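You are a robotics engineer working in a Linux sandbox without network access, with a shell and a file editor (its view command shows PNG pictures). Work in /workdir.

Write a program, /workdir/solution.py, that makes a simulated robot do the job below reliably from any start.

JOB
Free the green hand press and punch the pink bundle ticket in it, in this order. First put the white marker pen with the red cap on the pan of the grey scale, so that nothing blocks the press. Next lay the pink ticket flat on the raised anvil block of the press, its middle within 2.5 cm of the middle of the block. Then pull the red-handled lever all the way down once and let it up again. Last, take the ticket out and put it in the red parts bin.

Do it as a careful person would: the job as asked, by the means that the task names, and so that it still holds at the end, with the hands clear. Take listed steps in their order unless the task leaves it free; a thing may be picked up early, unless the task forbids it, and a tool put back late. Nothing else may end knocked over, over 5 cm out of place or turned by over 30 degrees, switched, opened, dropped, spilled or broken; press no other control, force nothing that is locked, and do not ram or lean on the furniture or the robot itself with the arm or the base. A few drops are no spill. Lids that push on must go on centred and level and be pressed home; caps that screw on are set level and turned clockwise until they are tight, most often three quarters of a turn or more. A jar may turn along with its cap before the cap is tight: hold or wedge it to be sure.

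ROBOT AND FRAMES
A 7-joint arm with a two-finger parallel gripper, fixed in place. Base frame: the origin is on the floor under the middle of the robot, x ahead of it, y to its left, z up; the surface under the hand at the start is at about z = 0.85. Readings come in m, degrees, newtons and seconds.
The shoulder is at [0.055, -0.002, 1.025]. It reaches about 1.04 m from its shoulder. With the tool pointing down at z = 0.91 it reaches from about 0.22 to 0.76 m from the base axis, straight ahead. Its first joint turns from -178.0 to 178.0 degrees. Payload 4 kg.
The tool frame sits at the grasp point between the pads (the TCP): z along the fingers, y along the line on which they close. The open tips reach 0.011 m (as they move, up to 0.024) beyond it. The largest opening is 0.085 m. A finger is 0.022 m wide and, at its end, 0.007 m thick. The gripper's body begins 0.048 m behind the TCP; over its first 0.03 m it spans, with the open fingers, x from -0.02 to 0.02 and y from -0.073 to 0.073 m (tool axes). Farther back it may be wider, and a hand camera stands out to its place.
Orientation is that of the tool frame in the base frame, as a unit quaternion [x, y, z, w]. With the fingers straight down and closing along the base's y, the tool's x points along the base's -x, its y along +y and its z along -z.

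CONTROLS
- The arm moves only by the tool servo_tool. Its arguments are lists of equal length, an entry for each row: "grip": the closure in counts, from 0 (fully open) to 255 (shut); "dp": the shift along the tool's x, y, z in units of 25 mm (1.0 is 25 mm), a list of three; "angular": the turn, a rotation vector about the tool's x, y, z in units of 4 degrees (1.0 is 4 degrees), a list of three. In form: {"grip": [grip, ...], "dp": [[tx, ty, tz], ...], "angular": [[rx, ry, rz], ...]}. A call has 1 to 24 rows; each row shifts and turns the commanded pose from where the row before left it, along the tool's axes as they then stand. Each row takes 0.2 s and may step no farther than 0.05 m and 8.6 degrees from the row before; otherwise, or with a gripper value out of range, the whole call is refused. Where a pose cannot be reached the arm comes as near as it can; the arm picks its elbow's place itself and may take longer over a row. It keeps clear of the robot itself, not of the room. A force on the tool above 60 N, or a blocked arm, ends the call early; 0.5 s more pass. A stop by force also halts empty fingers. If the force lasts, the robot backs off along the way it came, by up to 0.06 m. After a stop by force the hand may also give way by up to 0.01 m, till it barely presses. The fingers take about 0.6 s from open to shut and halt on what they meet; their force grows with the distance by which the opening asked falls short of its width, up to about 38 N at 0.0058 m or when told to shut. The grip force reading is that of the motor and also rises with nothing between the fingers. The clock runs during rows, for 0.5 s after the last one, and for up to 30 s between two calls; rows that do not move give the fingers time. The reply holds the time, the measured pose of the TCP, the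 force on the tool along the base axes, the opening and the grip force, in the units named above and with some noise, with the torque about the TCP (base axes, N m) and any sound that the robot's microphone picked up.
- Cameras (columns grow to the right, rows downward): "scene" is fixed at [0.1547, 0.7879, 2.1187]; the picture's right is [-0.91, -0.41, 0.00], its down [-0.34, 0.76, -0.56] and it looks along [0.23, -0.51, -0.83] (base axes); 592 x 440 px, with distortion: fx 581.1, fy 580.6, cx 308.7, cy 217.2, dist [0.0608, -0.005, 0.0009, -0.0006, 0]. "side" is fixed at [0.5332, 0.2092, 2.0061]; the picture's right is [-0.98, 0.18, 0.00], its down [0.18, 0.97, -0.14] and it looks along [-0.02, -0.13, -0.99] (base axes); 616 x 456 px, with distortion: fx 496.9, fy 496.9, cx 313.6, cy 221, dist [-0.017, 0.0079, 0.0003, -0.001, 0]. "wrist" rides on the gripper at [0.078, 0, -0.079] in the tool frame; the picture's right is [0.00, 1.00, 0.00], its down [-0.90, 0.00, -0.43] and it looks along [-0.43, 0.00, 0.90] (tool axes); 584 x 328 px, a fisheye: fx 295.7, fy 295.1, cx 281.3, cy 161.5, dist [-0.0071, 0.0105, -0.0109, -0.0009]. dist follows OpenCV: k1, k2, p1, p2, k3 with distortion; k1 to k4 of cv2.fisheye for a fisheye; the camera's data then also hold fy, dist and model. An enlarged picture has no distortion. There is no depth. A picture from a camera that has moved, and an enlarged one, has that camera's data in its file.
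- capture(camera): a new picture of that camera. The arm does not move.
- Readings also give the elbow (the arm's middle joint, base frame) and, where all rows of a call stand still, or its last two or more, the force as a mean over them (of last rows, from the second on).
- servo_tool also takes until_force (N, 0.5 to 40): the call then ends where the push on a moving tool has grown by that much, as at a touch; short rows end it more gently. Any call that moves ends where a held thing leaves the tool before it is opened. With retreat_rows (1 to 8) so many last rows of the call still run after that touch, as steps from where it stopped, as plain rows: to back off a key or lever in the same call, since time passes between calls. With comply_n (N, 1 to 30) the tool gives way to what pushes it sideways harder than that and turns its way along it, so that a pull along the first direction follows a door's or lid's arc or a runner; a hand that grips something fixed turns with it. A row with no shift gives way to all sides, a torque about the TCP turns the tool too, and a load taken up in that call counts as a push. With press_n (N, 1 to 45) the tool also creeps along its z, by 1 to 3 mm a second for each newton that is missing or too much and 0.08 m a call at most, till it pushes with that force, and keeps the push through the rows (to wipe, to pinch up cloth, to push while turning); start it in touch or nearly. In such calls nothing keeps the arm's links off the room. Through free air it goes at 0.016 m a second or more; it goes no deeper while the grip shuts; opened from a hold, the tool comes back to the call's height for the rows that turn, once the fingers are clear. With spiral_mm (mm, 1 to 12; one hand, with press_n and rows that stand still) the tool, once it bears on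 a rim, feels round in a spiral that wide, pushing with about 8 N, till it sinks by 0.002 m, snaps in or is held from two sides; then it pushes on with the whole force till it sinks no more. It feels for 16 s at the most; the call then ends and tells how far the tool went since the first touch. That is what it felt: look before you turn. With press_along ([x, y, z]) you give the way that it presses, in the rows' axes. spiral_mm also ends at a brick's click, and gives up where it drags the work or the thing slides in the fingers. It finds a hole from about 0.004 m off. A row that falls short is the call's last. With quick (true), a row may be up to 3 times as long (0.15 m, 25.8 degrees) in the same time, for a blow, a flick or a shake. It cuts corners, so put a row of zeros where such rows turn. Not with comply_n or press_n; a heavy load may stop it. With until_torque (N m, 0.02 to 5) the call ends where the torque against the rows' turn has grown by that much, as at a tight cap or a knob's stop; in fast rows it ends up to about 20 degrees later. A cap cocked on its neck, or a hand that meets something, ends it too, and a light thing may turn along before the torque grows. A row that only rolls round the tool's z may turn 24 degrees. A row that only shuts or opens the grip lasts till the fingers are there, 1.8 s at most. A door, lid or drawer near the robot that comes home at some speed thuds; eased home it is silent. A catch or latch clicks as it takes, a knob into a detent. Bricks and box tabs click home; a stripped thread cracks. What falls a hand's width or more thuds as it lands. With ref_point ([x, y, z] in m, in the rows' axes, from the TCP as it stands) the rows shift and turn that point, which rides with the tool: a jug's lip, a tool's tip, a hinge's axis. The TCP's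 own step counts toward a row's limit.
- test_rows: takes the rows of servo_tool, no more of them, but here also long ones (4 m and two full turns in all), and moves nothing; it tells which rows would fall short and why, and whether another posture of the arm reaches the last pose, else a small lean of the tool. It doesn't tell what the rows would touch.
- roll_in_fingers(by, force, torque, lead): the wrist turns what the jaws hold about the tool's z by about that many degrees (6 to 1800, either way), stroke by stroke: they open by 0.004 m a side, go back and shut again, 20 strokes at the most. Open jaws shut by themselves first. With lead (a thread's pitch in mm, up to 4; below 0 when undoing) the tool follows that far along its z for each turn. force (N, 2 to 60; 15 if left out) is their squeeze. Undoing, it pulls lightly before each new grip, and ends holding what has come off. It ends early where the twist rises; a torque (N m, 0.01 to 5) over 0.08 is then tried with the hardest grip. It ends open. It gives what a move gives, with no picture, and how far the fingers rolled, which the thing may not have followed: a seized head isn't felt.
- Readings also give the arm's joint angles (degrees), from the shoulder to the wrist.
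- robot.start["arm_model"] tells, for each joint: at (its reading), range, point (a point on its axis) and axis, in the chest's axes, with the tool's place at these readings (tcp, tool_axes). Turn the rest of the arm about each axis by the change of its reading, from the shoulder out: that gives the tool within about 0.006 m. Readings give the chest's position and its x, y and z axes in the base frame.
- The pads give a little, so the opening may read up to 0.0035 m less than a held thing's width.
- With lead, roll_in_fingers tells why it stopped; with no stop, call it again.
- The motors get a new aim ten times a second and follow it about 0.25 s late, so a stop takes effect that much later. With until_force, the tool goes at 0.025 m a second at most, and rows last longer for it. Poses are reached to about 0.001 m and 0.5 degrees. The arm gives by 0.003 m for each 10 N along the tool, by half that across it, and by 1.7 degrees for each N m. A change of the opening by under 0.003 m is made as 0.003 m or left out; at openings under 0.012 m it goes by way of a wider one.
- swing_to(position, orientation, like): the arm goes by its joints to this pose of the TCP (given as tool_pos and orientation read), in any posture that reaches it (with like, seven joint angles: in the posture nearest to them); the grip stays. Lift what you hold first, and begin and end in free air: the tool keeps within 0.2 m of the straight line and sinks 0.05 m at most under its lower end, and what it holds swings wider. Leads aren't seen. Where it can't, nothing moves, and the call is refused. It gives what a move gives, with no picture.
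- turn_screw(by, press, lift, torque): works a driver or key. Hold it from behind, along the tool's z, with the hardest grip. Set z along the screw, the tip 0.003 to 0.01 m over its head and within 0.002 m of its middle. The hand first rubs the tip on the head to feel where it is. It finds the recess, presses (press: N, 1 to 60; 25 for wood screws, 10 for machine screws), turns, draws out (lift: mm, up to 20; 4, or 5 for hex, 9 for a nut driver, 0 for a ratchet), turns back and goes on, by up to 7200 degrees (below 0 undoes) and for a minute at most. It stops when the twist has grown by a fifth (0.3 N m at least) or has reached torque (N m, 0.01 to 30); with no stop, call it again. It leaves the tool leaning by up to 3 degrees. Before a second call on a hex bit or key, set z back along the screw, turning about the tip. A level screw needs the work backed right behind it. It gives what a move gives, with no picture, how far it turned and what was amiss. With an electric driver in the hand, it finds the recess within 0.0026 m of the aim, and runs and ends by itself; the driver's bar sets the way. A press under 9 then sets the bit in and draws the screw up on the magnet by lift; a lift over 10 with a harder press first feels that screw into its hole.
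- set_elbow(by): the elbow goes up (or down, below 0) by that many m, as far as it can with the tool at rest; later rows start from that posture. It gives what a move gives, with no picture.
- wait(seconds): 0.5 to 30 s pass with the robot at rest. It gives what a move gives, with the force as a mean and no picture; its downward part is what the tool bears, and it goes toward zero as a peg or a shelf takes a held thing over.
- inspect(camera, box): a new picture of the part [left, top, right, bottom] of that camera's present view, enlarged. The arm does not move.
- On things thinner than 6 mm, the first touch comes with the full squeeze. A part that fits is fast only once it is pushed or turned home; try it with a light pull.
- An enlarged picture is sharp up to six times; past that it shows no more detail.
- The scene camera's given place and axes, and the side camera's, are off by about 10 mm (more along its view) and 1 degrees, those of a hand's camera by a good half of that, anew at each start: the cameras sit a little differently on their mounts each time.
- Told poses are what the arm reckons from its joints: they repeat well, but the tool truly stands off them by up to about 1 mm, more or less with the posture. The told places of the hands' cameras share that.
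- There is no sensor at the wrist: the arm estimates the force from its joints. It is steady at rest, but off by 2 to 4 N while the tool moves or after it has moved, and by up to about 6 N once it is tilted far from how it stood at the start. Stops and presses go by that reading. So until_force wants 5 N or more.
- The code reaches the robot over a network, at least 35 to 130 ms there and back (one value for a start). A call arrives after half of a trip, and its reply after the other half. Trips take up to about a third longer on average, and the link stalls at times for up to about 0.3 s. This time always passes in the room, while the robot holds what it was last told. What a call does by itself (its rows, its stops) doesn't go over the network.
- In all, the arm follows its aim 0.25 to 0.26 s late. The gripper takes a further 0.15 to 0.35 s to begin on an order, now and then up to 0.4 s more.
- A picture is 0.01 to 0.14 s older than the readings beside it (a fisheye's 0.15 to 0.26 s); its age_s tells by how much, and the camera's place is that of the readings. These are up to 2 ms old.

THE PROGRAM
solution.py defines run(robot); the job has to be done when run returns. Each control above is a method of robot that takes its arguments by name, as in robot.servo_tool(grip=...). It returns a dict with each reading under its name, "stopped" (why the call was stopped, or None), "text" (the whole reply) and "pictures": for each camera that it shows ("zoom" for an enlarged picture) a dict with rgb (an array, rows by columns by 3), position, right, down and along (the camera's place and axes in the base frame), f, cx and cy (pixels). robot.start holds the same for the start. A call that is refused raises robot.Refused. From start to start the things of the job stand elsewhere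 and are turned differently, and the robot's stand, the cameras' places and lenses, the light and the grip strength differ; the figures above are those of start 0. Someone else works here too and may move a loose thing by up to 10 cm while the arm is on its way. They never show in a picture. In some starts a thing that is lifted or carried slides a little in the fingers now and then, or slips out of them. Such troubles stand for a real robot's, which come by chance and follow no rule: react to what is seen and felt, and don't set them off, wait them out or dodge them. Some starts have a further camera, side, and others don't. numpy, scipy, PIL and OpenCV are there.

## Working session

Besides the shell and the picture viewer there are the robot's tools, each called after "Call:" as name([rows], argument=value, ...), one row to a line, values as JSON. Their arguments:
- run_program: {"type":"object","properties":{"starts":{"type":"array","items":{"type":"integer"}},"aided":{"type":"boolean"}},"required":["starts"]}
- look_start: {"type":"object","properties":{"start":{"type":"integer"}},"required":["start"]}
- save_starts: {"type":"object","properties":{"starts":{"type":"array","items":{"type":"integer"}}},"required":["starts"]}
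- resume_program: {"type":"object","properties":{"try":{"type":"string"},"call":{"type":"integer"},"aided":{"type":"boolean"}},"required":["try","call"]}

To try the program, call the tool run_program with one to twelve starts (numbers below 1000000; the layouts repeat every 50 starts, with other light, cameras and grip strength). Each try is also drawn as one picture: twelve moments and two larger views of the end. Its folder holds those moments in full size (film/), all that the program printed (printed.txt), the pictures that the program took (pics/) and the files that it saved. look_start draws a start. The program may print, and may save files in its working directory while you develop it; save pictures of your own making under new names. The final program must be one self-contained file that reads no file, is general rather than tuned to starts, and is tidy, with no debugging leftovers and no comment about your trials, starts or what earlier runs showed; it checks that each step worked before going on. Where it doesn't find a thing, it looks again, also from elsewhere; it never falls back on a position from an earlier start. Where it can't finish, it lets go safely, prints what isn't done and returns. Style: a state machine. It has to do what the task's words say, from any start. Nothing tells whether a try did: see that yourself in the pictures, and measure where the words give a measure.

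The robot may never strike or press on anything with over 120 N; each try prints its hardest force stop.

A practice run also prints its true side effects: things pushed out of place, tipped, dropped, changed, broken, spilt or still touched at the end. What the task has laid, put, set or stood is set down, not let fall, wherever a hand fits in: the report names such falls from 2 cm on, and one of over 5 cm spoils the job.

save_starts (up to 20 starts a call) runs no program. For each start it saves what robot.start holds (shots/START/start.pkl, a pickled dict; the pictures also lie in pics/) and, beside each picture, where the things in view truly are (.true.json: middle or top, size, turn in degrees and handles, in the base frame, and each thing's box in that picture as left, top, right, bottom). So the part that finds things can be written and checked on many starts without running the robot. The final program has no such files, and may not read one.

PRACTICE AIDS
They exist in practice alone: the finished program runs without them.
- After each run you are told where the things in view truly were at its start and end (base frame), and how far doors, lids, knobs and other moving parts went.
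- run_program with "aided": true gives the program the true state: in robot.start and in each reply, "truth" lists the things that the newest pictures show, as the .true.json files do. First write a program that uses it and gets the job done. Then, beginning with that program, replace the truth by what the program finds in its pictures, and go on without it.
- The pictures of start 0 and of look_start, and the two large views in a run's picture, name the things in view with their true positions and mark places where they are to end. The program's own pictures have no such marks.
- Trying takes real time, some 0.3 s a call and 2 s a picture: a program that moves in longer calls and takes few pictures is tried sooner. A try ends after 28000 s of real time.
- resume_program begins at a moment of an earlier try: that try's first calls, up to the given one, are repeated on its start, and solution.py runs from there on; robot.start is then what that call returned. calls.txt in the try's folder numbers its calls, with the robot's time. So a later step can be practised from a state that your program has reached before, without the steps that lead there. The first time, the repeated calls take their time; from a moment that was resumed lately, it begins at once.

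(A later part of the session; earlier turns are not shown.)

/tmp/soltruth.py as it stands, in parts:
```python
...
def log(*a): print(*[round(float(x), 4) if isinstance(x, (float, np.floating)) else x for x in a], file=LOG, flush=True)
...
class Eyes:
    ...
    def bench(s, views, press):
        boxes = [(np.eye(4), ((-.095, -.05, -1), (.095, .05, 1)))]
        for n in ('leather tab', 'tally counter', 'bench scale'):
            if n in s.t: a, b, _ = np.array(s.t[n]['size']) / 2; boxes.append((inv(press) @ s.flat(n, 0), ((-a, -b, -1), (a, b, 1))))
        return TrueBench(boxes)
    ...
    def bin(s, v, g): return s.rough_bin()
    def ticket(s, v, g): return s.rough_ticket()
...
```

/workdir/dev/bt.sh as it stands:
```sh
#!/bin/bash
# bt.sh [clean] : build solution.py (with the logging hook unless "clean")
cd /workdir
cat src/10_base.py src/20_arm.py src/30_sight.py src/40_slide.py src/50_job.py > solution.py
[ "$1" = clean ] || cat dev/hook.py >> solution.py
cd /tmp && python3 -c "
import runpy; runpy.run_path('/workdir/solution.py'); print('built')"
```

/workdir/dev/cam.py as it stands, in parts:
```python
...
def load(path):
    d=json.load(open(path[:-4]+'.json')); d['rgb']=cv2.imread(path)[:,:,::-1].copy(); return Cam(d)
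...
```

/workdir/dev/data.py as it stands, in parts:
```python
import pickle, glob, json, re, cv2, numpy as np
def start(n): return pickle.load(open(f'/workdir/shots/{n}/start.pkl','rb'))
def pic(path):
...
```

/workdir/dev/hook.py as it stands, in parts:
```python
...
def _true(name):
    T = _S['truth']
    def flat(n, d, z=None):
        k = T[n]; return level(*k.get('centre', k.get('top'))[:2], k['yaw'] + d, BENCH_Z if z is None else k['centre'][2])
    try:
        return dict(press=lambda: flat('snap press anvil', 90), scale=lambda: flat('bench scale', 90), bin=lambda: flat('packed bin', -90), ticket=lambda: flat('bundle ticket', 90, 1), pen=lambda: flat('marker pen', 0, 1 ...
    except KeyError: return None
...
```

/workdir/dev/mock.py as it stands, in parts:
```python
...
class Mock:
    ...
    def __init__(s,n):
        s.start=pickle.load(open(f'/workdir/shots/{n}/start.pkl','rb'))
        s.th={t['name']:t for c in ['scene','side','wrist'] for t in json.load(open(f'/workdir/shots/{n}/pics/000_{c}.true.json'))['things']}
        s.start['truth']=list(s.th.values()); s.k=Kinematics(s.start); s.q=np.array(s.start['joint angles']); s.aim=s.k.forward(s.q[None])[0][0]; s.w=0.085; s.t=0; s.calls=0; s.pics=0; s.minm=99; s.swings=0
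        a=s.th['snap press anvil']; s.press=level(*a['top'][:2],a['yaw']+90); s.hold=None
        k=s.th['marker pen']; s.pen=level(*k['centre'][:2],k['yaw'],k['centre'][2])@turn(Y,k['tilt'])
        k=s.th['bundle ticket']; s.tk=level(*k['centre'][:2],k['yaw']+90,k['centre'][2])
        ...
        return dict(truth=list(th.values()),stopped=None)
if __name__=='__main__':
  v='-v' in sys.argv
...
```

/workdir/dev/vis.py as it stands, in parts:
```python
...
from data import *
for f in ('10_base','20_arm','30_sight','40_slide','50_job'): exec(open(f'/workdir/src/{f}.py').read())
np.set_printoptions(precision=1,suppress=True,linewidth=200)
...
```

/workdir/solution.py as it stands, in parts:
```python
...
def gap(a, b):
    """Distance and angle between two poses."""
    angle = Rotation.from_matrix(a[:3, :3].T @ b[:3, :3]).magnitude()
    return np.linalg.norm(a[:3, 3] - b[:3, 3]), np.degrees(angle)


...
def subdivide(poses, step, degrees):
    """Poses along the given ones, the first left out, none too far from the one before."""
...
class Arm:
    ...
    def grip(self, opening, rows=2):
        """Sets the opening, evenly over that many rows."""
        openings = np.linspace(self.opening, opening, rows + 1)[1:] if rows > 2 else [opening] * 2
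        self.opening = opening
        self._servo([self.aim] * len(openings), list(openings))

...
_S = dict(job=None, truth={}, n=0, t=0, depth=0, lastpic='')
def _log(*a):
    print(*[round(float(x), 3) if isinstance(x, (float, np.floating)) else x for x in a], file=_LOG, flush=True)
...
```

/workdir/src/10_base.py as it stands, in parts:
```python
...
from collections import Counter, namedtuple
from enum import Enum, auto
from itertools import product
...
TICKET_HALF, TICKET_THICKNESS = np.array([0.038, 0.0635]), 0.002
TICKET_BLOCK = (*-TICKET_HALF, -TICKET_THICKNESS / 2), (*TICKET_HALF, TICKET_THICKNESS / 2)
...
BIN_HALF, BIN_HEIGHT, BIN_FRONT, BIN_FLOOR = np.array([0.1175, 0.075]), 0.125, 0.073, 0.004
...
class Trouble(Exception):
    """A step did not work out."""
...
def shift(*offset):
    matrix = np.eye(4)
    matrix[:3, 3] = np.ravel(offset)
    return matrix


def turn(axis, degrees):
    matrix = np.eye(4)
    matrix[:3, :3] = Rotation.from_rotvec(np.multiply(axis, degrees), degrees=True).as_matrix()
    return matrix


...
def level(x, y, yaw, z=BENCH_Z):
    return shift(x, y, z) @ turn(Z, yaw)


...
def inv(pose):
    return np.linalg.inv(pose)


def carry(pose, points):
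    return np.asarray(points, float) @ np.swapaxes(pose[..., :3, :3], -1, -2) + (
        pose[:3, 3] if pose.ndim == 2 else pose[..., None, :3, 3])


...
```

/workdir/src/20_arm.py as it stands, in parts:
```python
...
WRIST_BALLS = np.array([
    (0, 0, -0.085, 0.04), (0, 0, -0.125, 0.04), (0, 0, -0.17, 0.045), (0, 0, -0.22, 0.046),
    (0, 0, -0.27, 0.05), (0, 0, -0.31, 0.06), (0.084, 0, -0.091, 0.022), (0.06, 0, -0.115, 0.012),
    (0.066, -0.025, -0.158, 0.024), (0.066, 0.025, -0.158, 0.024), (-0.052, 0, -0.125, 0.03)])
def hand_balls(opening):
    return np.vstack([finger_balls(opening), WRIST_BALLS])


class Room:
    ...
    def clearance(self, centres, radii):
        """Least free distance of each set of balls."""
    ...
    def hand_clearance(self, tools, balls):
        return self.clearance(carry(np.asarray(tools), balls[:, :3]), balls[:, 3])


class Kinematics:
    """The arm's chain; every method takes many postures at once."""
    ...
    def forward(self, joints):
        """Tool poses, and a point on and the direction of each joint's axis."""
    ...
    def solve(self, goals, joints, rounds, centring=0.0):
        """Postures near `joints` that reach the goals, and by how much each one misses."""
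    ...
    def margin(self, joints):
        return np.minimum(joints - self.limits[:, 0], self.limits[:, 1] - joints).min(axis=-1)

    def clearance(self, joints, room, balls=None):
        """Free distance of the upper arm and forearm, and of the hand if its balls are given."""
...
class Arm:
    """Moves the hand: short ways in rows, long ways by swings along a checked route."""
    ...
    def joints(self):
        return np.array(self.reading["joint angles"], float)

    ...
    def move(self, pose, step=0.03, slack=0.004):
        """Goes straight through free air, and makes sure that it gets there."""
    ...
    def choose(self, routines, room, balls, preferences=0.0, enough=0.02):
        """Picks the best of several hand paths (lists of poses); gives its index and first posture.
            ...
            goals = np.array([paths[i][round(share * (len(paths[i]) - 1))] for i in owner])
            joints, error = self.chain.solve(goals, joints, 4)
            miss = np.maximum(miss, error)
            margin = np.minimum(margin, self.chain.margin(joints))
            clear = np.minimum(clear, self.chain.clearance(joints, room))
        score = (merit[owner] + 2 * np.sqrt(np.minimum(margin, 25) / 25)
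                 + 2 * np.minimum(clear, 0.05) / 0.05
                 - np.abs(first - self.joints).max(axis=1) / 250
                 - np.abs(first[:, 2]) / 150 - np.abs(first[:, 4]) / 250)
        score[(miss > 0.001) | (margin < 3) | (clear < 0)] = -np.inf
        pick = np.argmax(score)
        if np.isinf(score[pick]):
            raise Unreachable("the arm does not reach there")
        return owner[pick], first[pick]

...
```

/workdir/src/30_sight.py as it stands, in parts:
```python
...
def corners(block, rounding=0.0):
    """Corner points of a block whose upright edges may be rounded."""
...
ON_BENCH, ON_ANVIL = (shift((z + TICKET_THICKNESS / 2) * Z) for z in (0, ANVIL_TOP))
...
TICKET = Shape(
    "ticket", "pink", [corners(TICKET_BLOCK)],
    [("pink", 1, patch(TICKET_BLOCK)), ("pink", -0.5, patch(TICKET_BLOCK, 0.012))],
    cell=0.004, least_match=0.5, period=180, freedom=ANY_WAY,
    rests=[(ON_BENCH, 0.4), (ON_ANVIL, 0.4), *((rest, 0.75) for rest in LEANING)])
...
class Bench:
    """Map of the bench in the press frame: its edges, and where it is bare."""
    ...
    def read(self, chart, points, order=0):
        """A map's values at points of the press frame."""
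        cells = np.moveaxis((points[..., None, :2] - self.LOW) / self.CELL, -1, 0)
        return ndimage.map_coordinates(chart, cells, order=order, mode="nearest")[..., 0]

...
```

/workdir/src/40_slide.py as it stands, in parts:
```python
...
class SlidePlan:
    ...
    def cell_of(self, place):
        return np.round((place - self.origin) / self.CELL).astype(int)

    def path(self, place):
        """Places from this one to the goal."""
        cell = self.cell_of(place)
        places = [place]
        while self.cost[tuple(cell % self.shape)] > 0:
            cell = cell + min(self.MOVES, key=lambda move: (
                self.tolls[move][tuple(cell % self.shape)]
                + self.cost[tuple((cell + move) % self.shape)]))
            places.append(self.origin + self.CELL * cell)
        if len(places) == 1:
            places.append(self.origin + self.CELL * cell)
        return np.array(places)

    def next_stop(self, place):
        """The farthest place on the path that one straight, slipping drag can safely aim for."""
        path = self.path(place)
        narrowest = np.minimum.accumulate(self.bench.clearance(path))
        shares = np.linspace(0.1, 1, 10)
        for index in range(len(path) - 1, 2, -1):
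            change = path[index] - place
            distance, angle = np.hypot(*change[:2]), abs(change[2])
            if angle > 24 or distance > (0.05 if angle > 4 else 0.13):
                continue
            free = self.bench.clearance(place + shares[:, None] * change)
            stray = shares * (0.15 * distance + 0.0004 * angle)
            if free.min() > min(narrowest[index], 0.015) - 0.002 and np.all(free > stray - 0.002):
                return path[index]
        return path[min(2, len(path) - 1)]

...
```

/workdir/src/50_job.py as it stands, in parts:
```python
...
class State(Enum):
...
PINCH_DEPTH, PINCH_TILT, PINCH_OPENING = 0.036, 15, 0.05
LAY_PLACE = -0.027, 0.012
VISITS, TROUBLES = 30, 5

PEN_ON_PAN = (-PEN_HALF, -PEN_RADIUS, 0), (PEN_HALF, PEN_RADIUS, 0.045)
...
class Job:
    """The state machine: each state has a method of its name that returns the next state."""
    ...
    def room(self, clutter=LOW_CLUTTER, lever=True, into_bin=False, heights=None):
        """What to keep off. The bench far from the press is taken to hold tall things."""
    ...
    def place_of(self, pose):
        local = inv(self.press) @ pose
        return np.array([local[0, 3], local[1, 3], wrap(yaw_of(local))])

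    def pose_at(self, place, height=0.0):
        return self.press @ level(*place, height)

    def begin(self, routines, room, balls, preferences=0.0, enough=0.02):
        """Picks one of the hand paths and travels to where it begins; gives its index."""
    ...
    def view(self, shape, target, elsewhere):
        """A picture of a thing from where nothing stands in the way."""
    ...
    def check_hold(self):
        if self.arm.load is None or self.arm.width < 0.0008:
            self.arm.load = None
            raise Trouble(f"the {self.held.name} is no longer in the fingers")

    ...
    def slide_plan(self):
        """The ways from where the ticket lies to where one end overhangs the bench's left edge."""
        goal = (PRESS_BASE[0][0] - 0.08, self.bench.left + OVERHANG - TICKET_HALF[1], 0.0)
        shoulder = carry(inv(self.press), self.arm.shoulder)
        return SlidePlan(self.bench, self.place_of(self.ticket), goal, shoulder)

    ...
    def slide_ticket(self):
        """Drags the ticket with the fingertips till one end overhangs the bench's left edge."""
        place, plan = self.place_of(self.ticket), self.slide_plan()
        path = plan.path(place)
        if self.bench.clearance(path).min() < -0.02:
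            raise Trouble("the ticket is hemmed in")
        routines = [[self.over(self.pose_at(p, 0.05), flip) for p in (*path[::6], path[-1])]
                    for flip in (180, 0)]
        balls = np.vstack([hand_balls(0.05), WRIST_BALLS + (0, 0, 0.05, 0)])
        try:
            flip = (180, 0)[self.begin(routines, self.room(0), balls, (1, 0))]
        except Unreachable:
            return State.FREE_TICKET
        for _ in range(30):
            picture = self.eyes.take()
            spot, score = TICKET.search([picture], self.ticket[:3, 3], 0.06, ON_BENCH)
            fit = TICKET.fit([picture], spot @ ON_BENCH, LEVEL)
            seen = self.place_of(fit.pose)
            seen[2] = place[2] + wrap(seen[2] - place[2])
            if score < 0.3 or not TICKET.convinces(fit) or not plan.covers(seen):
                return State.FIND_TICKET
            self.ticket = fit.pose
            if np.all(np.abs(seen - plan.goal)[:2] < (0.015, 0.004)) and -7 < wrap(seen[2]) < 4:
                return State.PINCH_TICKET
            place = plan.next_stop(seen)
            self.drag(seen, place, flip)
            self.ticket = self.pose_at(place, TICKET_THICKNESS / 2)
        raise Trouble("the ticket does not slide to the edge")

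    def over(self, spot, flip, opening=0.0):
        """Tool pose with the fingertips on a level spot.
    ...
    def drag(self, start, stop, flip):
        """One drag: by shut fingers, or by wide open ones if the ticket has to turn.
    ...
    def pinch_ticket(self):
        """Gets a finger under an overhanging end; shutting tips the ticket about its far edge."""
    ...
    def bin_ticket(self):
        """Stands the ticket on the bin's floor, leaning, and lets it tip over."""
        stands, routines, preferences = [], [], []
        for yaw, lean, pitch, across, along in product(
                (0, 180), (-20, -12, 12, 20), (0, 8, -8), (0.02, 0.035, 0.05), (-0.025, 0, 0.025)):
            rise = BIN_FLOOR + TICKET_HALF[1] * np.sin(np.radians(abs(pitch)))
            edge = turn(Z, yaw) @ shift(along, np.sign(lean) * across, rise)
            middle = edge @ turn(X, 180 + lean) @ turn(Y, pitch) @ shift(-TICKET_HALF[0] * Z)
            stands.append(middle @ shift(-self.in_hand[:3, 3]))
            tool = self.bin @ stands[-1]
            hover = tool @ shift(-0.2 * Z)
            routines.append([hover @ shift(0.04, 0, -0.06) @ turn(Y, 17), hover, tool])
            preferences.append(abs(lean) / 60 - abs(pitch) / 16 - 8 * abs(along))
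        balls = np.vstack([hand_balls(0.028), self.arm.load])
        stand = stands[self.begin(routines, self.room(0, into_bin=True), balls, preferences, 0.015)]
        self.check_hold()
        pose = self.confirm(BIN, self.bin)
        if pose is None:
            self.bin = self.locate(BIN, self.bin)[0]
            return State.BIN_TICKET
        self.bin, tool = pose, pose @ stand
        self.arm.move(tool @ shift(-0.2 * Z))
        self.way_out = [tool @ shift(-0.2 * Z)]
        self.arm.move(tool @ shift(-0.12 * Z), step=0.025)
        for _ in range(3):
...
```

```bash
cd /workdir; cat > dev/carry.py <<'E'
"""offline: where is the ticket while it is carried to the bin?  python3 dev/carry.py [png]"""
import sys,pickle,json,os,runpy,numpy as np,cv2
from multiprocessing import Pool
src=''.join(open('/workdir/src/'+f).read() for f in sorted(os.listdir('/workdir/src')) if f.endswith('.py'))
exec(src)
class Mock:
    class Refused(Exception): pass
    def __init__(s,n):
        s.start=pickle.load(open(f'/workdir/shots/{n}/start.pkl','rb')); s.k=Kinematics(s.start); s.q=np.array(s.start['joint angles']); s.aim=s.k.forward(s.q[None])[0][0]; s.w=0.085; s.trace=[]; s.minm=99
    def reply(s,stop=None):
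        T=s.k.forward(s.q[None])[0][0]
        return dict(tool_pos=T[:3,3].tolist(),orientation=Rotation.from_matrix(T[:3,:3]).as_quat().tolist(),wrist_force=[0,0,0],grip_width=s.w,stopped=stop,**{'joint angles':s.q.tolist()})
    def servo_tool(s,grip,dp,angular,until_force=None,**k):
        if until_force: raise StopIteration
        for g,d,a in zip(grip,dp,angular):
            s.aim=s.aim@shift(np.array(d)*0.025)@turn(np.array(a),4); s.q=s.k.solve(s.aim[None],s.q[None],5)[0][0]; s.trace.append((0.2,s.aim)); s.w=max(0.0023,0.085*(1-g/255)); s.minm=min(s.minm,s.k.margin(s.q))
        s.trace.append((0.5,s.aim)); return s.reply()
    def swing_to(s,position,orientation,like):
        dt=0.7+0.063*np.abs(s.q-like).max()
        s.trace+=[(dt/10,T) for T in s.k.forward(np.linspace(s.q,like,10))[0]]
        s.q=np.array(like); s.aim=s.k.forward(s.q[None])[0][0]; return s.reply()
def one(n):
    th={t['name']:t for c in ['scene','side','wrist'] for f in [f'/workdir/shots/{n}/pics/000_{c}.true.json'] if os.path.exists(f) for t in json.load(open(f))['things']}
    a=th['snap press anvil']; m=Mock(n); j=Job(m); j.press=level(*a['top'][:2],a['yaw']+90)
    j.bench=type('B',(),dict(left=0.121,front=-0.335))(); b=th['packed bin']; j.bin=level(*b['centre'][:2],b['yaw']-90)
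    j.confirm=lambda shape,pose,*a: pose; j.punched=True; j.ticket=j.pose_at((-0.026,0.011,0))@ON_ANVIL
    try:
        j.view(TICKET,j.ticket[:3,3],False); j.pinch_ticket(); m.trace=[]; m.minm=99
        try: j.bin_ticket()
        except StopIteration: pass
    except Trouble as e: return n,str(e),None,None,None
    t=np.array([d for d,_ in m.trace]); P=np.array([(T@j.in_hand)[:3,3] for _,T in m.trace]); L=carry(inv(j.press),P); B=carry(inv(j.bin),P)
    inb=(np.abs(B[:,:2])<BIN_HALF-0.02).all(1); floor=(L[:,0]<-0.3)|(L[:,1]>0.085); opn=(L[:,0]<-0.04)&(L[:,1]>-0.25)&~floor; sc=(L[:,0]<-0.09)&(L[:,1]<=-0.25)&~floor
    haz=~(inb|floor|opn|sc); d=np.r_[0,np.linalg.norm(np.diff(P,axis=0),axis=1)]
    return n,None,[[x[z].sum() for z in (opn,floor,sc,haz,inb)] for x in (t,d)],L,m.minm
if __name__=='__main__':
    R=Pool(8).map(one,range(40)); ok=[r for r in R if not r[1]]
    print('failed',[r[:2] for r in R if r[1]]); np.set_printoptions(precision=2,suppress=True)
    print('open floor scale hazard bin; seconds, metres\n',np.mean([r[2] for r in ok],axis=0),'\nmin margin',sorted(round(r[4]) for r in ok)[:8],'top',max(r[3][:,2].max() for r in ok))
    im=np.full((560,700,3),255,np.uint8); P=lambda u,v:(int((0.2-v)*750),int((0.33-u)*750))
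    for u0,u1,v0,v1 in((-.02,.05,-.155,-.245),(-.046,.188,-.335,-.485),(-.275,-.055,-.275,-.445),(-.095,.095,-.05,.05),(.157,.232,-.12,-.32),(-.335,.4,.12,-.9)): cv2.rectangle(im,P(u0,v0),P(u1,v1),(0,0,0),2)
    for r in ok: cv2.polylines(im,[np.array([P(*p[:2]) for p in r[3]])],False,tuple(int(c) for c in np.random.default_rng(r[0]).integers(0,220,3)),1)
    cv2.imwrite(sys.argv[1] if len(sys.argv)>1 else '/tmp/c.png',im)
E
nproc; OMP_NUM_THREADS=1 python3 dev/carry.py /tmp/c0.png
python3 - <<'E'
def sub(path, a, b):
    s=open(path).read(); assert s.count(a)==1,(path,a,s.count(a)); open(path,'w').write(s.replace(a,b))
sub('/workdir/src/50_job.py','''            routines.append([hover @ shift(0.04, 0, -0.06) @ turn(Y, 17), hover, tool])
''','''            lookout = hover @ shift(0.04, 0, -0.06) @ turn(Y, 17)
            aside = (carry(self.press, CLEAR_SPOT) - (lookout @ self.in_hand)[:3, 3]) * (1, 1, 0)
            routines.append([shift(aside) @ lookout, lookout, hover, tool])
''')
sub('/workdir/src/50_job.py','''        stand = stands[self.begin(routines, self.room(0, into_bin=True), balls, preferences, 0.015)]
        self.check_hold()
''','''        index = self.begin(routines, self.room(0, into_bin=True), balls, preferences, 0.015)
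        stand = stands[index]
        self.arm.move(routines[index][1])
        self.check_hold()
''')
sub('/workdir/src/50_job.py','''LAY_PLACE = -0.027, 0.012
''','''LAY_PLACE = -0.027, 0.012
CLEAR_SPOT = -0.16, -0.17, 0.0
''')
E
OMP_NUM_THREADS=1 python3 dev/carry.py /tmp/c1.png; python3 -c "
import cv2,numpy as np; cv2.imwrite('/tmp/v.png',np.hstack([cv2.imread(f'/tmp/c{i}.png') for i in (0,1)]))"
```

```text
2multiprocessing.pool.RemoteTraceback: 
"""
Traceback (most recent call last):
  File "/workdir/dev/carry.py", line 28, in one
    j.view(TICKET,j.ticket[:3,3],False); j.pinch_ticket(); m.trace=[]; m.minm=99
    ~~~~~~^^^^^^^^^^^^^^^^^^^^^^^^^^^^^
  File "<string>", line 1129, in view
  File "<string>", line 1123, in look_at
  File "<string>", line 759, in take
AttributeError: 'Mock' object has no attribute 'capture'
"""

The above exception was the direct cause of the following exception:

Traceback (most recent call last):
  File "/workdir/dev/carry.py", line 37, in <module>
    R=Pool(8).map(one,range(40)); ok=[r for r in R if not r[1]]
AttributeError: 'Mock' object has no attribute 'capture'
multiprocessing.pool.RemoteTraceback: 
"""
Traceback (most recent call last):
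  File "/workdir/dev/carry.py", line 28, in one
    j.view(TICKET,j.ticket[:3,3],False); j.pinch_ticket(); m.trace=[]; m.minm=99
    ~~~~~~^^^^^^^^^^^^^^^^^^^^^^^^^^^^^
  File "<string>", line 1130, in view
  File "<string>", line 1124, in look_at
  File "<string>", line 759, in take
AttributeError: 'Mock' object has no attribute 'capture'
"""

The above exception was the direct cause of the following exception:

Traceback (most recent call last):
  File "/workdir/dev/carry.py", line 37, in <module>
    R=Pool(8).map(one,range(40)); ok=[r for r in R if not r[1]]
AttributeError: 'Mock' object has no attribute 'capture'
[ WARN:0@0.007] global loadsave.cpp:275 findDecoder imread_('/tmp/c0.png'): can't open/read file: check file path/integrity
[ WARN:0@0.007] global loadsave.cpp:275 findDecoder imread_('/tmp/c1.png'): can't open/read file: check file path/integrity
Traceback (most recent call last):
  File "<string>", line 2, in <module>
    import cv2,numpy as np; cv2.imwrite('/tmp/v.png',np.hstack([cv2.imread(f'/tmp/c{i}.png') for i in (0,1)]))
                            ~~~~~~~~~~~^^^^^^^^^^^^^^^^^^^^^^^^^^^^^^^^^^^^^^^^^^^^^^^^^^^^^^^^^^^^^^^^^^^^^^^
cv2.error: OpenCV(4.12.0) :-1: error: (-5:Bad argument) in function 'imwrite'
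> Overload resolution failed:
>  - img data type = object is not supported
>  - Expected Ptr<cv::UMat> for argument 'img'
```

View /tmp/v.png

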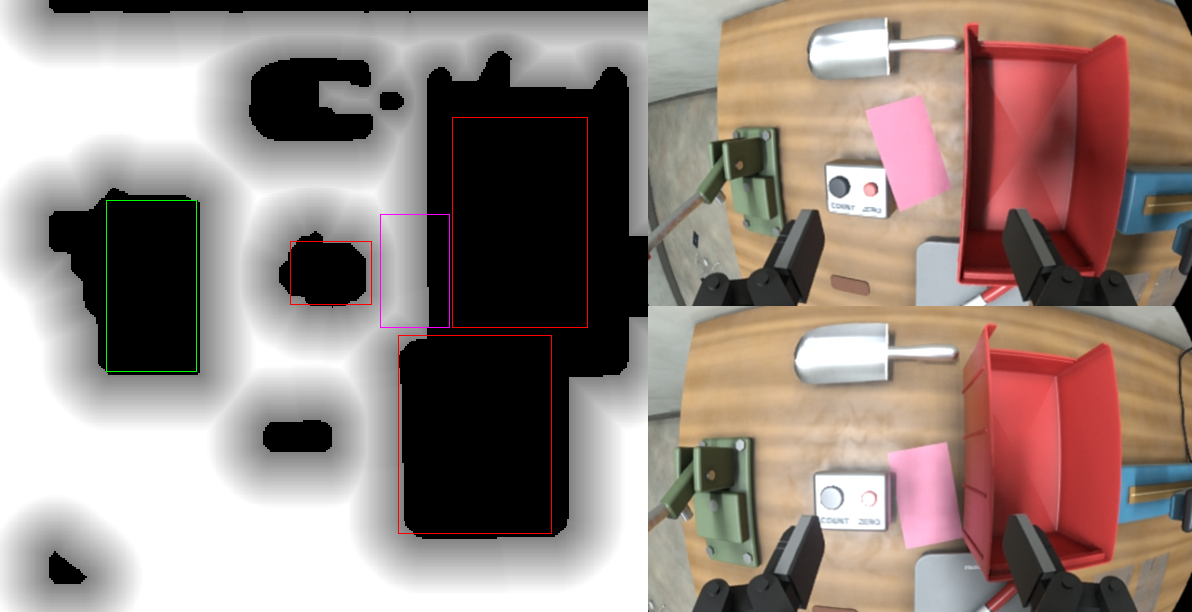

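```bash
cd /workdir; sed -i "s/    j.confirm=lambda/    j.eyes.take=lambda *a: None; j.confirm=lambda/; s/Pool(8)/Pool(2)/; s#'/workdir/src/'+f#D+f#; s#os.listdir('/workdir/src')#os.listdir(D)#; s#^src=#D=os.environ.get('SRC','/workdir/src')+'/'\nsrc=#" dev/carry.py
SRC=/workdir/src_w6 OMP_NUM_THREADS=1 python3 dev/carry.py /tmp/c0.png 2>&1 | tail -6; OMP_NUM_THREADS=1 python3 dev/carry.py /tmp/c1.png 2>&1 | tail -6; python3 -c "
import cv2,numpy as np; cv2.imwrite('/tmp/v.png',np.hstack([cv2.imread(f'/tmp/c{i}.png') for i in (0,1)]))"
```

```text
failed []
open floor scale hazard bin; seconds, metres
 [[4.98 0.32 0.46 4.39 2.64]
 [0.32 0.03 0.02 0.3  0.2 ]] 
min margin [11, 18, 18, 18, 19, 20, 20, 20] top 0.8583041547854123
failed []
open floor scale hazard bin; seconds, metres
 [[11.69  0.45  0.03  2.08  2.79]
 [ 0.47  0.02  0.    0.23  0.23]] 
min margin [11, 11, 14, 15, 16, 16, 17, 18] top 0.31360322077624303
```

View /tmp/v.png

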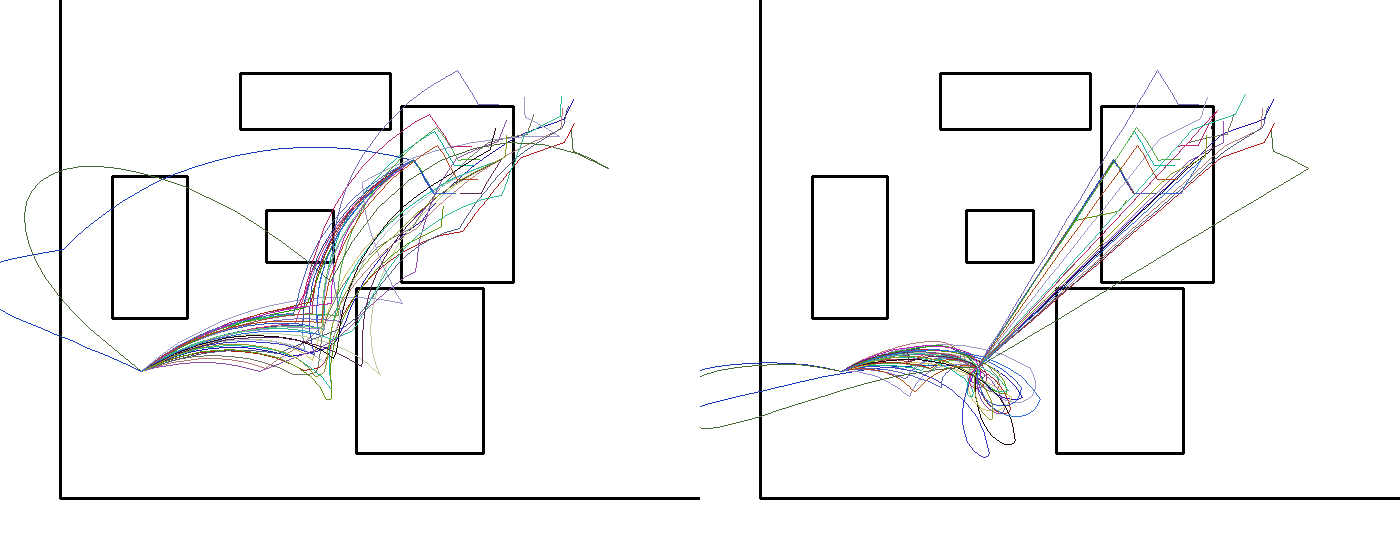

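```bash
cd /workdir; cat > /tmp/c2.py <<'E'
import sys; sys.argv=sys.argv[:1]
exec(open('/workdir/dev/carry.py').read().split("if __name__")[0])
rt=Arm._route; log=[]
def route(s,goal,room):
    r=rt(s,goal,room); log.append((s.joints.round(),[v.round() for v in r])); return r
Arm._route=route
for n in range(40):
    log.clear(); r=one(n); big=np.abs(log[-1][0]-log[-1][1][-1]).max()
    if r[2][0][1]>0 or n in(0,1,3): print(n,'floor %.1f'%r[2][0][1],*log[-1])
E
OMP_NUM_THREADS=1 python3 /tmp/c2.py
```

```text
0 floor 0.0 [ 84.  45.  -1. 115.  91.  74. 111.] [array([ 73.,  21.,  -2., 104.,  67.,  86.,  70.]), array([ 49.,   4.,  -1.,  88.,  26.,  93., -47.])]
1 floor 0.0 [ 88.  48.  -5. 106.  84.  80. 117.] [array([ 57.,  20., -10.,  93.,  52.,  88.,  97.]), array([ -6., -18., -24., 104., -21.,  70., -18.])]
2 floor 9.6 [ 33.  43.  -4. 123. -84. -76. -75.] [array([ -2.,   1.,  -0.,  91.,  26.,  89., -41.])]
3 floor 0.0 [ 88.  48.  -5. 106.  84.  80. 117.] [array([ 54.,   4.,  -2., 104.,  37.,  82.,  90.]), array([ 28., -12.,   1.,  98.,   3.,  72.,  60.])]
38 floor 8.5 [ 33.  43.  -4. 123. -84. -76. -75.] [array([  20.,    7.,    7.,  106.,  -23.,   19., -114.]), array([ -15.,   10.,  -17.,   81.,   29.,   87., -136.])]
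```

```bash
cd /workdir; python3 - <<'E'
def sub(path, a, b):
    s=open(path).read(); assert s.count(a)==1,(path,a,s.count(a)); open(path,'w').write(s.replace(a,b))
sub('/workdir/src/20_arm.py','''                 - np.abs(first[:, 2]) / 150 - np.abs(first[:, 4]) / 250)
''','''                 - np.abs(first[:, 2]) / 150 - np.abs(first[:, 4]) / 250 - (first[:, 5] < 0) / 2)
''')
E
OMP_NUM_THREADS=1 python3 dev/carry.py /tmp/c1.png 2>&1 | tail -5
cat > /tmp/s1.py <<'E'
import sys,re; sys.argv=sys.argv[:1]
exec(open('/workdir/dev/carry.py').read().split("if __name__")[0])
np.set_printoptions(precision=0,suppress=True,linewidth=200)
def job(run,n,place):
    th={t['name']:t for c in ['scene','side','wrist'] for f in [f'/workdir/shots/{n}/pics/000_{c}.true.json'] if os.path.exists(f) for t in json.load(open(f))['things']}
    a=th['snap press anvil']; m=Mock(n); j=Job(m); j.press=level(*a['top'][:2],a['yaw']+90); b=th['packed bin']; j.bin=level(*b['centre'][:2],b['yaw']-90)
    d=f'/workdir/runs/{run}_start{n}'; k=sorted(int(f[3:-4]) for f in os.listdir(d) if f.startswith('map'))[place[3]]
    im=cv2.imread(f'{d}/map{k}.png',0)[::-1,::-1]>0
    B=j.bench=Bench.__new__(Bench); B.left,B.front=0.121,-0.335; B.free=0.002*(ndimage.distance_transform_edt(im)-ndimage.distance_transform_edt(~im))
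    j.ticket=j.pose_at((place[0]/1000,place[1]/1000,place[2]),0.001); return j,im
ims=[]
for n,p in((9,(109,-276,67,1)),(27,(92,-158,179,1)),(21,(109,-293,101,3)),(5,(115,-128,140,2))):
    j,im=job('029',n,p); plan=j.slide_plan(); path=plan.path(j.place_of(j.ticket))
    print(n,len(path),'clear',j.bench.clearance(path).min()*1000,[tuple((q*(1000,1000,1)).round().astype(int).tolist()) for q in path[::14]][:6])
    balls = np.vstack([hand_balls(0.05), WRIST_BALLS + (0, 0, 0.05, 0)])
    for flip in(180,0):
        r=[j.over(j.pose_at(q,0.05),flip) for q in(*path[::6],path[-1])]; out=''
        try: j.arm.choose([r],j.room(0),balls)
        except Trouble as e: out=str(e)
        print('  ',flip,out,j.room(0).hand_clearance(r,balls)[:14]*1000)
    v=cv2.cvtColor(np.uint8(im)[::-1,::-1]*255,cv2.COLOR_GRAY2BGR)
    for q in path[::5]:
        c=carry(level(*q,0),corners(TICKET_BLOCK)[[0,2,6,4]]); cv2.polylines(v,[np.int32([((0.348-b)/0.002,(0.398-a)/0.002) for a,b,_ in c])],True,(255,0,255))
    ims.append(v[50:330,130:440])
cv2.imwrite('/tmp/v.png',np.hstack(ims))
E
OMP_NUM_THREADS=1 python3 /tmp/s1.py
```

```text
failed [(2, 'there is no clear way there')]
open floor scale hazard bin; seconds, metres
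 [[11.88  0.    0.25  2.1   2.8 ]
 [ 0.47  0.    0.01  0.23  0.23]] 
min margin [11, 11, 14, 15, 16, 16, 17, 18] top 0.31360322077624303
9 222 clear -2.259204884740326 [(109, -276, 67), (90, -264, 105), (95, -249, 165), (105, -179, 165), (125, -109, 165), (150, -39, 165)]
   180 there is no room for the hand [-26. -21. -18.  -5.  27.  35.  49.  48.  46.  45.  36.  15.  -6.  -1.]
   0 there is no room for the hand [  8.   8.  12.  25.  33.  35.  49.  48.  46.  45.  28.  -1. -26. -11.]
27 178 clear -8.363621685532053 [(92, -158, -1), (125, -113, -15), (145, -43, -15), (200, 12, -30), (195, -33, -68), (135, -83, -68)]
   180 there is no room for the hand [ 50.  49.  46.  31.   2. -26. -14.   7.  23.  31.  25.  -1.  -7.  -5.]
   0 there is no room for the hand [50. 49. 46. 39. 18. -5. -5. -1. 18. 31. 29. 18. 25. 20.]
21 161 clear -1.4845973542840056 [(109, -293, -79), (115, -274, -158), (115, -214, -172), (110, -144, -172), (80, -129, -142), (60, -104, -90)]
   180 there is no room for the hand [ 18.  25.  43.  42.  44.  49.  52.  51.  42.  50.  30.   1. -13. -21.]
   0 there is no room for the hand [-20.  -6.  29.  42.  52.  52.  52.  51.  42.  50.  51.  32.  10.   3.]
5 116 clear -16.883162141911146 [(115, -128, -40), (115, -89, -82), (50, -99, -90), (-20, -99, -90), (-80, -99, -105), (-135, -79, -128)]
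   180 there is no room for the hand [ 29.   5.  -3.  -1.  -3. -21. -21. -12.   3.  15.  17.  26.  29.  46.]
   0  [52. 36. 26. 26. 20.  4.  3.  6. 17. 25. 36. 36. 36. 46.]
```

```bash
cd /workdir; python3 - <<'E'
def sub(path, a, b):
    s=open(path).read(); assert s.count(a)==1,(path,a,s.count(a)); open(path,'w').write(s.replace(a,b))
sub('/workdir/src/40_slide.py','''    def path(self, place):
        """Places from this one to the goal."""
        cell = self.cell_of(place)
        places = [place]
        while self.cost[tuple(cell % self.shape)] > 0:
''','''    def cost_at(self, place):
        return self.cost[tuple(self.cell_of(place) % self.shape)]

    def path(self, place, rest=0.0):
        """Places from this one toward the goal, till no more than that cost is left."""
        cell = self.cell_of(place)
        places = [place]
        while self.cost_at(places[-1]) > rest:
''')
sub('/workdir/src/40_slide.py','''    def next_stop(self, place):
        """The farthest place on the path that one straight, slipping drag can safely aim for."""
        path = self.path(place)
''','''    def next_stop(self, place, rest):
        """The farthest place on the path that one straight, slipping drag can safely aim for."""
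        path = self.path(place, rest)
''')
sub('/workdir/src/50_job.py','''        routines = [[self.over(self.pose_at(p, 0.05), flip) for p in (*path[::6], path[-1])]
                    for flip in (180, 0)]
        balls = np.vstack([hand_balls(0.05), WRIST_BALLS + (0, 0, 0.05, 0)])
        try:
            flip = (180, 0)[self.begin(routines, self.room(0), balls, (1, 0))]
        except Unreachable:
            return State.FREE_TICKET
        for _ in range(30):
''','''        leg, flip = self.begin_leg(path)
        if leg is None:
            return State.FREE_TICKET
        rest = plan.cost_at(leg[-1])
        for _ in range(40):
''')
sub('/workdir/src/50_job.py','''            place = plan.next_stop(seen)
            self.drag(seen, place, flip)
            self.ticket = self.pose_at(place, TICKET_THICKNESS / 2)
        raise Trouble("the ticket does not slide to the edge")
''','''            place = plan.next_stop(seen, rest)
            self.drag(seen, place, flip)
            self.ticket = self.pose_at(place, TICKET_THICKNESS / 2)
            if rest and plan.cost_at(place) <= rest:
                return State.FIND_TICKET
        raise Trouble("the ticket does not slide to the edge")

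    def begin_leg(self, path):
        """Takes up a posture for as much of the path as it can; gives that, and the hand's flip."""
        balls = np.vstack([hand_balls(0.05), WRIST_BALLS + (0, 0, 0.05, 0)])
        for leg in (path[:count] for count in (len(path), 60, 35, 20, 10, 4)):
            routines = [[self.over(self.pose_at(p, 0.05), flip) for p in (*leg[::6], leg[-1])]
                        for flip in (180, 0)]
            with suppress(Unreachable):
                return leg, (180, 0)[self.begin(routines, self.room(0), balls, (1, 0))]
        return None, None
''')
sub('/workdir/src/10_base.py','from enum import','from contextlib import suppress\nfrom enum import')
sub('/workdir/src/50_job.py','VISITS, TROUBLES = 30, 5','VISITS, TROUBLES = 40, 5')
E
cat > /tmp/c2.py <<'E'
import sys; sys.argv=sys.argv[:1]
exec(open('/workdir/dev/carry.py').read().split("if __name__")[0])
rt=Arm._route; log=[]
def route(s,goal,room):
    try: r=rt(s,goal,room)
    except Unreachable:
        print('FAIL',s.joints.round(),goal.round(),s.chain.clearance(np.array([s.joints,goal]),room,s.balls()),s.load is not None, s.chain.clearance(np.linspace(s.joints,goal,12),room,s.balls()).round(3)); raise
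    print(s.joints.round(),[v.round() for v in r]); return r
Arm._route=route
for n in (2,38):
    r=one(n); print(n,r[1],r[2])
E
OMP_NUM_THREADS=1 python3 /tmp/c2.py
```

```text
[-109.  -30.  -69.   90.  -29.  100. -143.] [array([-143.,  -62.,  -78.,   70.,  -50.,   92., -150.])]
[-143.  -62.  -78.   70.  -50.   92. -150.] [array([-113.,  -75.,  -91.,  108.,  -53.,   17., -120.]), array([-108.,  -75.,  -94.,  116.,  -54.,    6., -114.])]
FAIL [-100.  -83.  -94.  121.  -59.    9. -117.] [  5.   1.   7.  91.  26.  89. -41.] [0.02       0.11362152] True [ 0.02   0.018 -0.014 -0.041 -0.06  -0.051 -0.077 -0.022  0.028  0.065
  0.09   0.114]
2 there is no clear way there None
[-111.  -29.  -70.   90.  -28.   99. -142.] [array([-143.,  -62.,  -78.,   70.,  -50.,   92., -150.])]
[-143.  -62.  -78.   70.  -50.   92. -150.] [array([-108.,  -75.,  -94.,  116.,  -54.,    6., -114.])]
[-100.  -83.  -94.  121.  -59.    9. -117.] [array([-127.,  -45.,  -67.,  113.,  -25.,   26., -122.]), array([ -88.,    1.,  -21.,   97.,  -19.,   65., -157.]), array([  -0.,    9.,    1.,   82.,   26.,   85., -133.])]
38 None [[np.float64(5.494189192479208), np.float64(0.0), np.float64(8.603537238709958), np.float64(3.6076355103695636), np.float64(2.4000000000000004)], [np.float64(0.4941839163303805), np.float64(0.0), np.float64(0.3193927740292373), np.float64(0.4556628438107811), np.float64(0.1708084556696954)]]
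```

```bash
cd /workdir; sed -i 's| - (first\[:, 5\] < 0) / 2)|)|' src/20_arm.py; grep -n "first\[:, 4\]" src/20_arm.py; for f in runs/02[158]_*/log.txt runs/029*/log.txt; do awk -v f=$f '/^STATE/{s=$2} /carried/{l=$0; gsub(/[\[\]]/," ",l); split(l,a," "); if(a[3]>110||a[6]>110||a[2]<-320||a[5]<-320) o=o " " s ":" a[2] "," a[3] "," a[4]} END{if(o) print f,o}' $f; done | cut -c1-220
```

```text
226:                 - np.abs(first[:, 2]) / 150 - np.abs(first[:, 4]) / 250)
runs/029_start0/log.txt  bin_ticket:-120,118,58 bin_ticket:-33,275,148 bin_ticket:40,268,277
runs/029_start1/log.txt  bin_ticket:-101,147,79 bin_ticket:2,289,241 bin_ticket:82,152,352
runs/029_start19/log.txt  bin_ticket:-102,114,111 bin_ticket:-35,238,282 bin_ticket:-33,183,405
runs/029_start21/log.txt  bin_ticket:-107,105,82 bin_ticket:26,243,193 bin_ticket:110,263,324 bin_ticket:132,171,395
runs/029_start22/log.txt  bin_ticket:-112,123,75 bin_ticket:-23,278,180 bin_ticket:47,265,296
runs/029_start5/log.txt  bin_ticket:-116,154,57 bin_ticket:-20,311,202 bin_ticket:83,156,328
runs/029_start6/log.txt  bin_ticket:-133,68,100 bin_ticket:-38,219,221 bin_ticket:56,259,298
runs/029_start9/log.txt  bin_ticket:-108,131,126 bin_ticket:-45,255,462 bin_ticket:-164,159,798
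```

```bash
cd /workdir; grep -n "CLEAR_SPOT" src/*; OMP_NUM_THREADS=1 python3 dev/carry.py /tmp/c1.png 2>&1 | tail -5
python3 - <<'E'
def sub(path, a, b):
    s=open(path).read(); assert s.count(a)==1,(path,a,s.count(a)); open(path,'w').write(s.replace(a,b))
sub('/workdir/src/50_job.py','''        """Stands the ticket on the bin's floor, leaning, and lets it tip over."""
''','''        """Stands the ticket on the bin's floor, leaning, and lets it tip over.

        The hand turns downward over clear bench, and then goes straight across to the bin.
        """
''')
E
cat > dev/drops2.py <<'E'
# ======== dev: let the ticket go on its way to the bin, to practise the recovery
_bin = Job.bin_ticket
def _rng(j):
    if 'rng' not in _S: _S['rng'] = np.random.default_rng(int(np.sum(j.arm.robot.start['pictures']['wrist']['rgb'], dtype=np.int64)))
    return _S['rng']
_move2 = Arm.move
def _move3(s, pose, *a, **k):
    j = _S['job']
    if _S['state'] == 'bin_ticket' and s.load is not None and not _S.get('dropped') and gap(s.pose, pose)[0] > 0.2:
        ways = np.array(subdivide([s.pose, pose], 0.005, 5)); mid = (ways @ j.in_hand)[:, :3, 3]
        out = (np.abs(carry(inv(j.bin), mid)[:, :2]) > BIN_HALF).any(axis=1) & (carry(inv(j.press), mid)[:, 1] < -0.21)
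        i = _rng(j).choice(np.flatnonzero(out)); _move2(s, ways[i]); _S['dropped'] = True
        _log('TROUBLE deliberate drop at', np.round(carry(inv(j.press), mid[i]) * 1000))
        s.grip(0.012); s.load = None
        raise Trouble('deliberate')
    return _move2(s, pose, *a, **k)
Arm.move = _move3
E
dev/bt.sh clean && python3 dev/lint.py; dev/bt.sh && cat dev/drops2.py >> solution.py
```

```text
src/50_job.py:27:CLEAR_SPOT = -0.16, -0.17, 0.0
src/50_job.py:596:            aside = (carry(self.press, CLEAR_SPOT) - (lookout @ self.in_hand)[:3, 3]) * (1, 1, 0)
failed []
open floor scale hazard bin; seconds, metres
 [[11.69  0.45  0.03  2.08  2.79]
 [ 0.47  0.02  0.    0.23  0.23]] 
min margin [11, 11, 14, 15, 16, 16, 17, 18] top 0.31360322077624303
built
unused run
1680 lines
built
```

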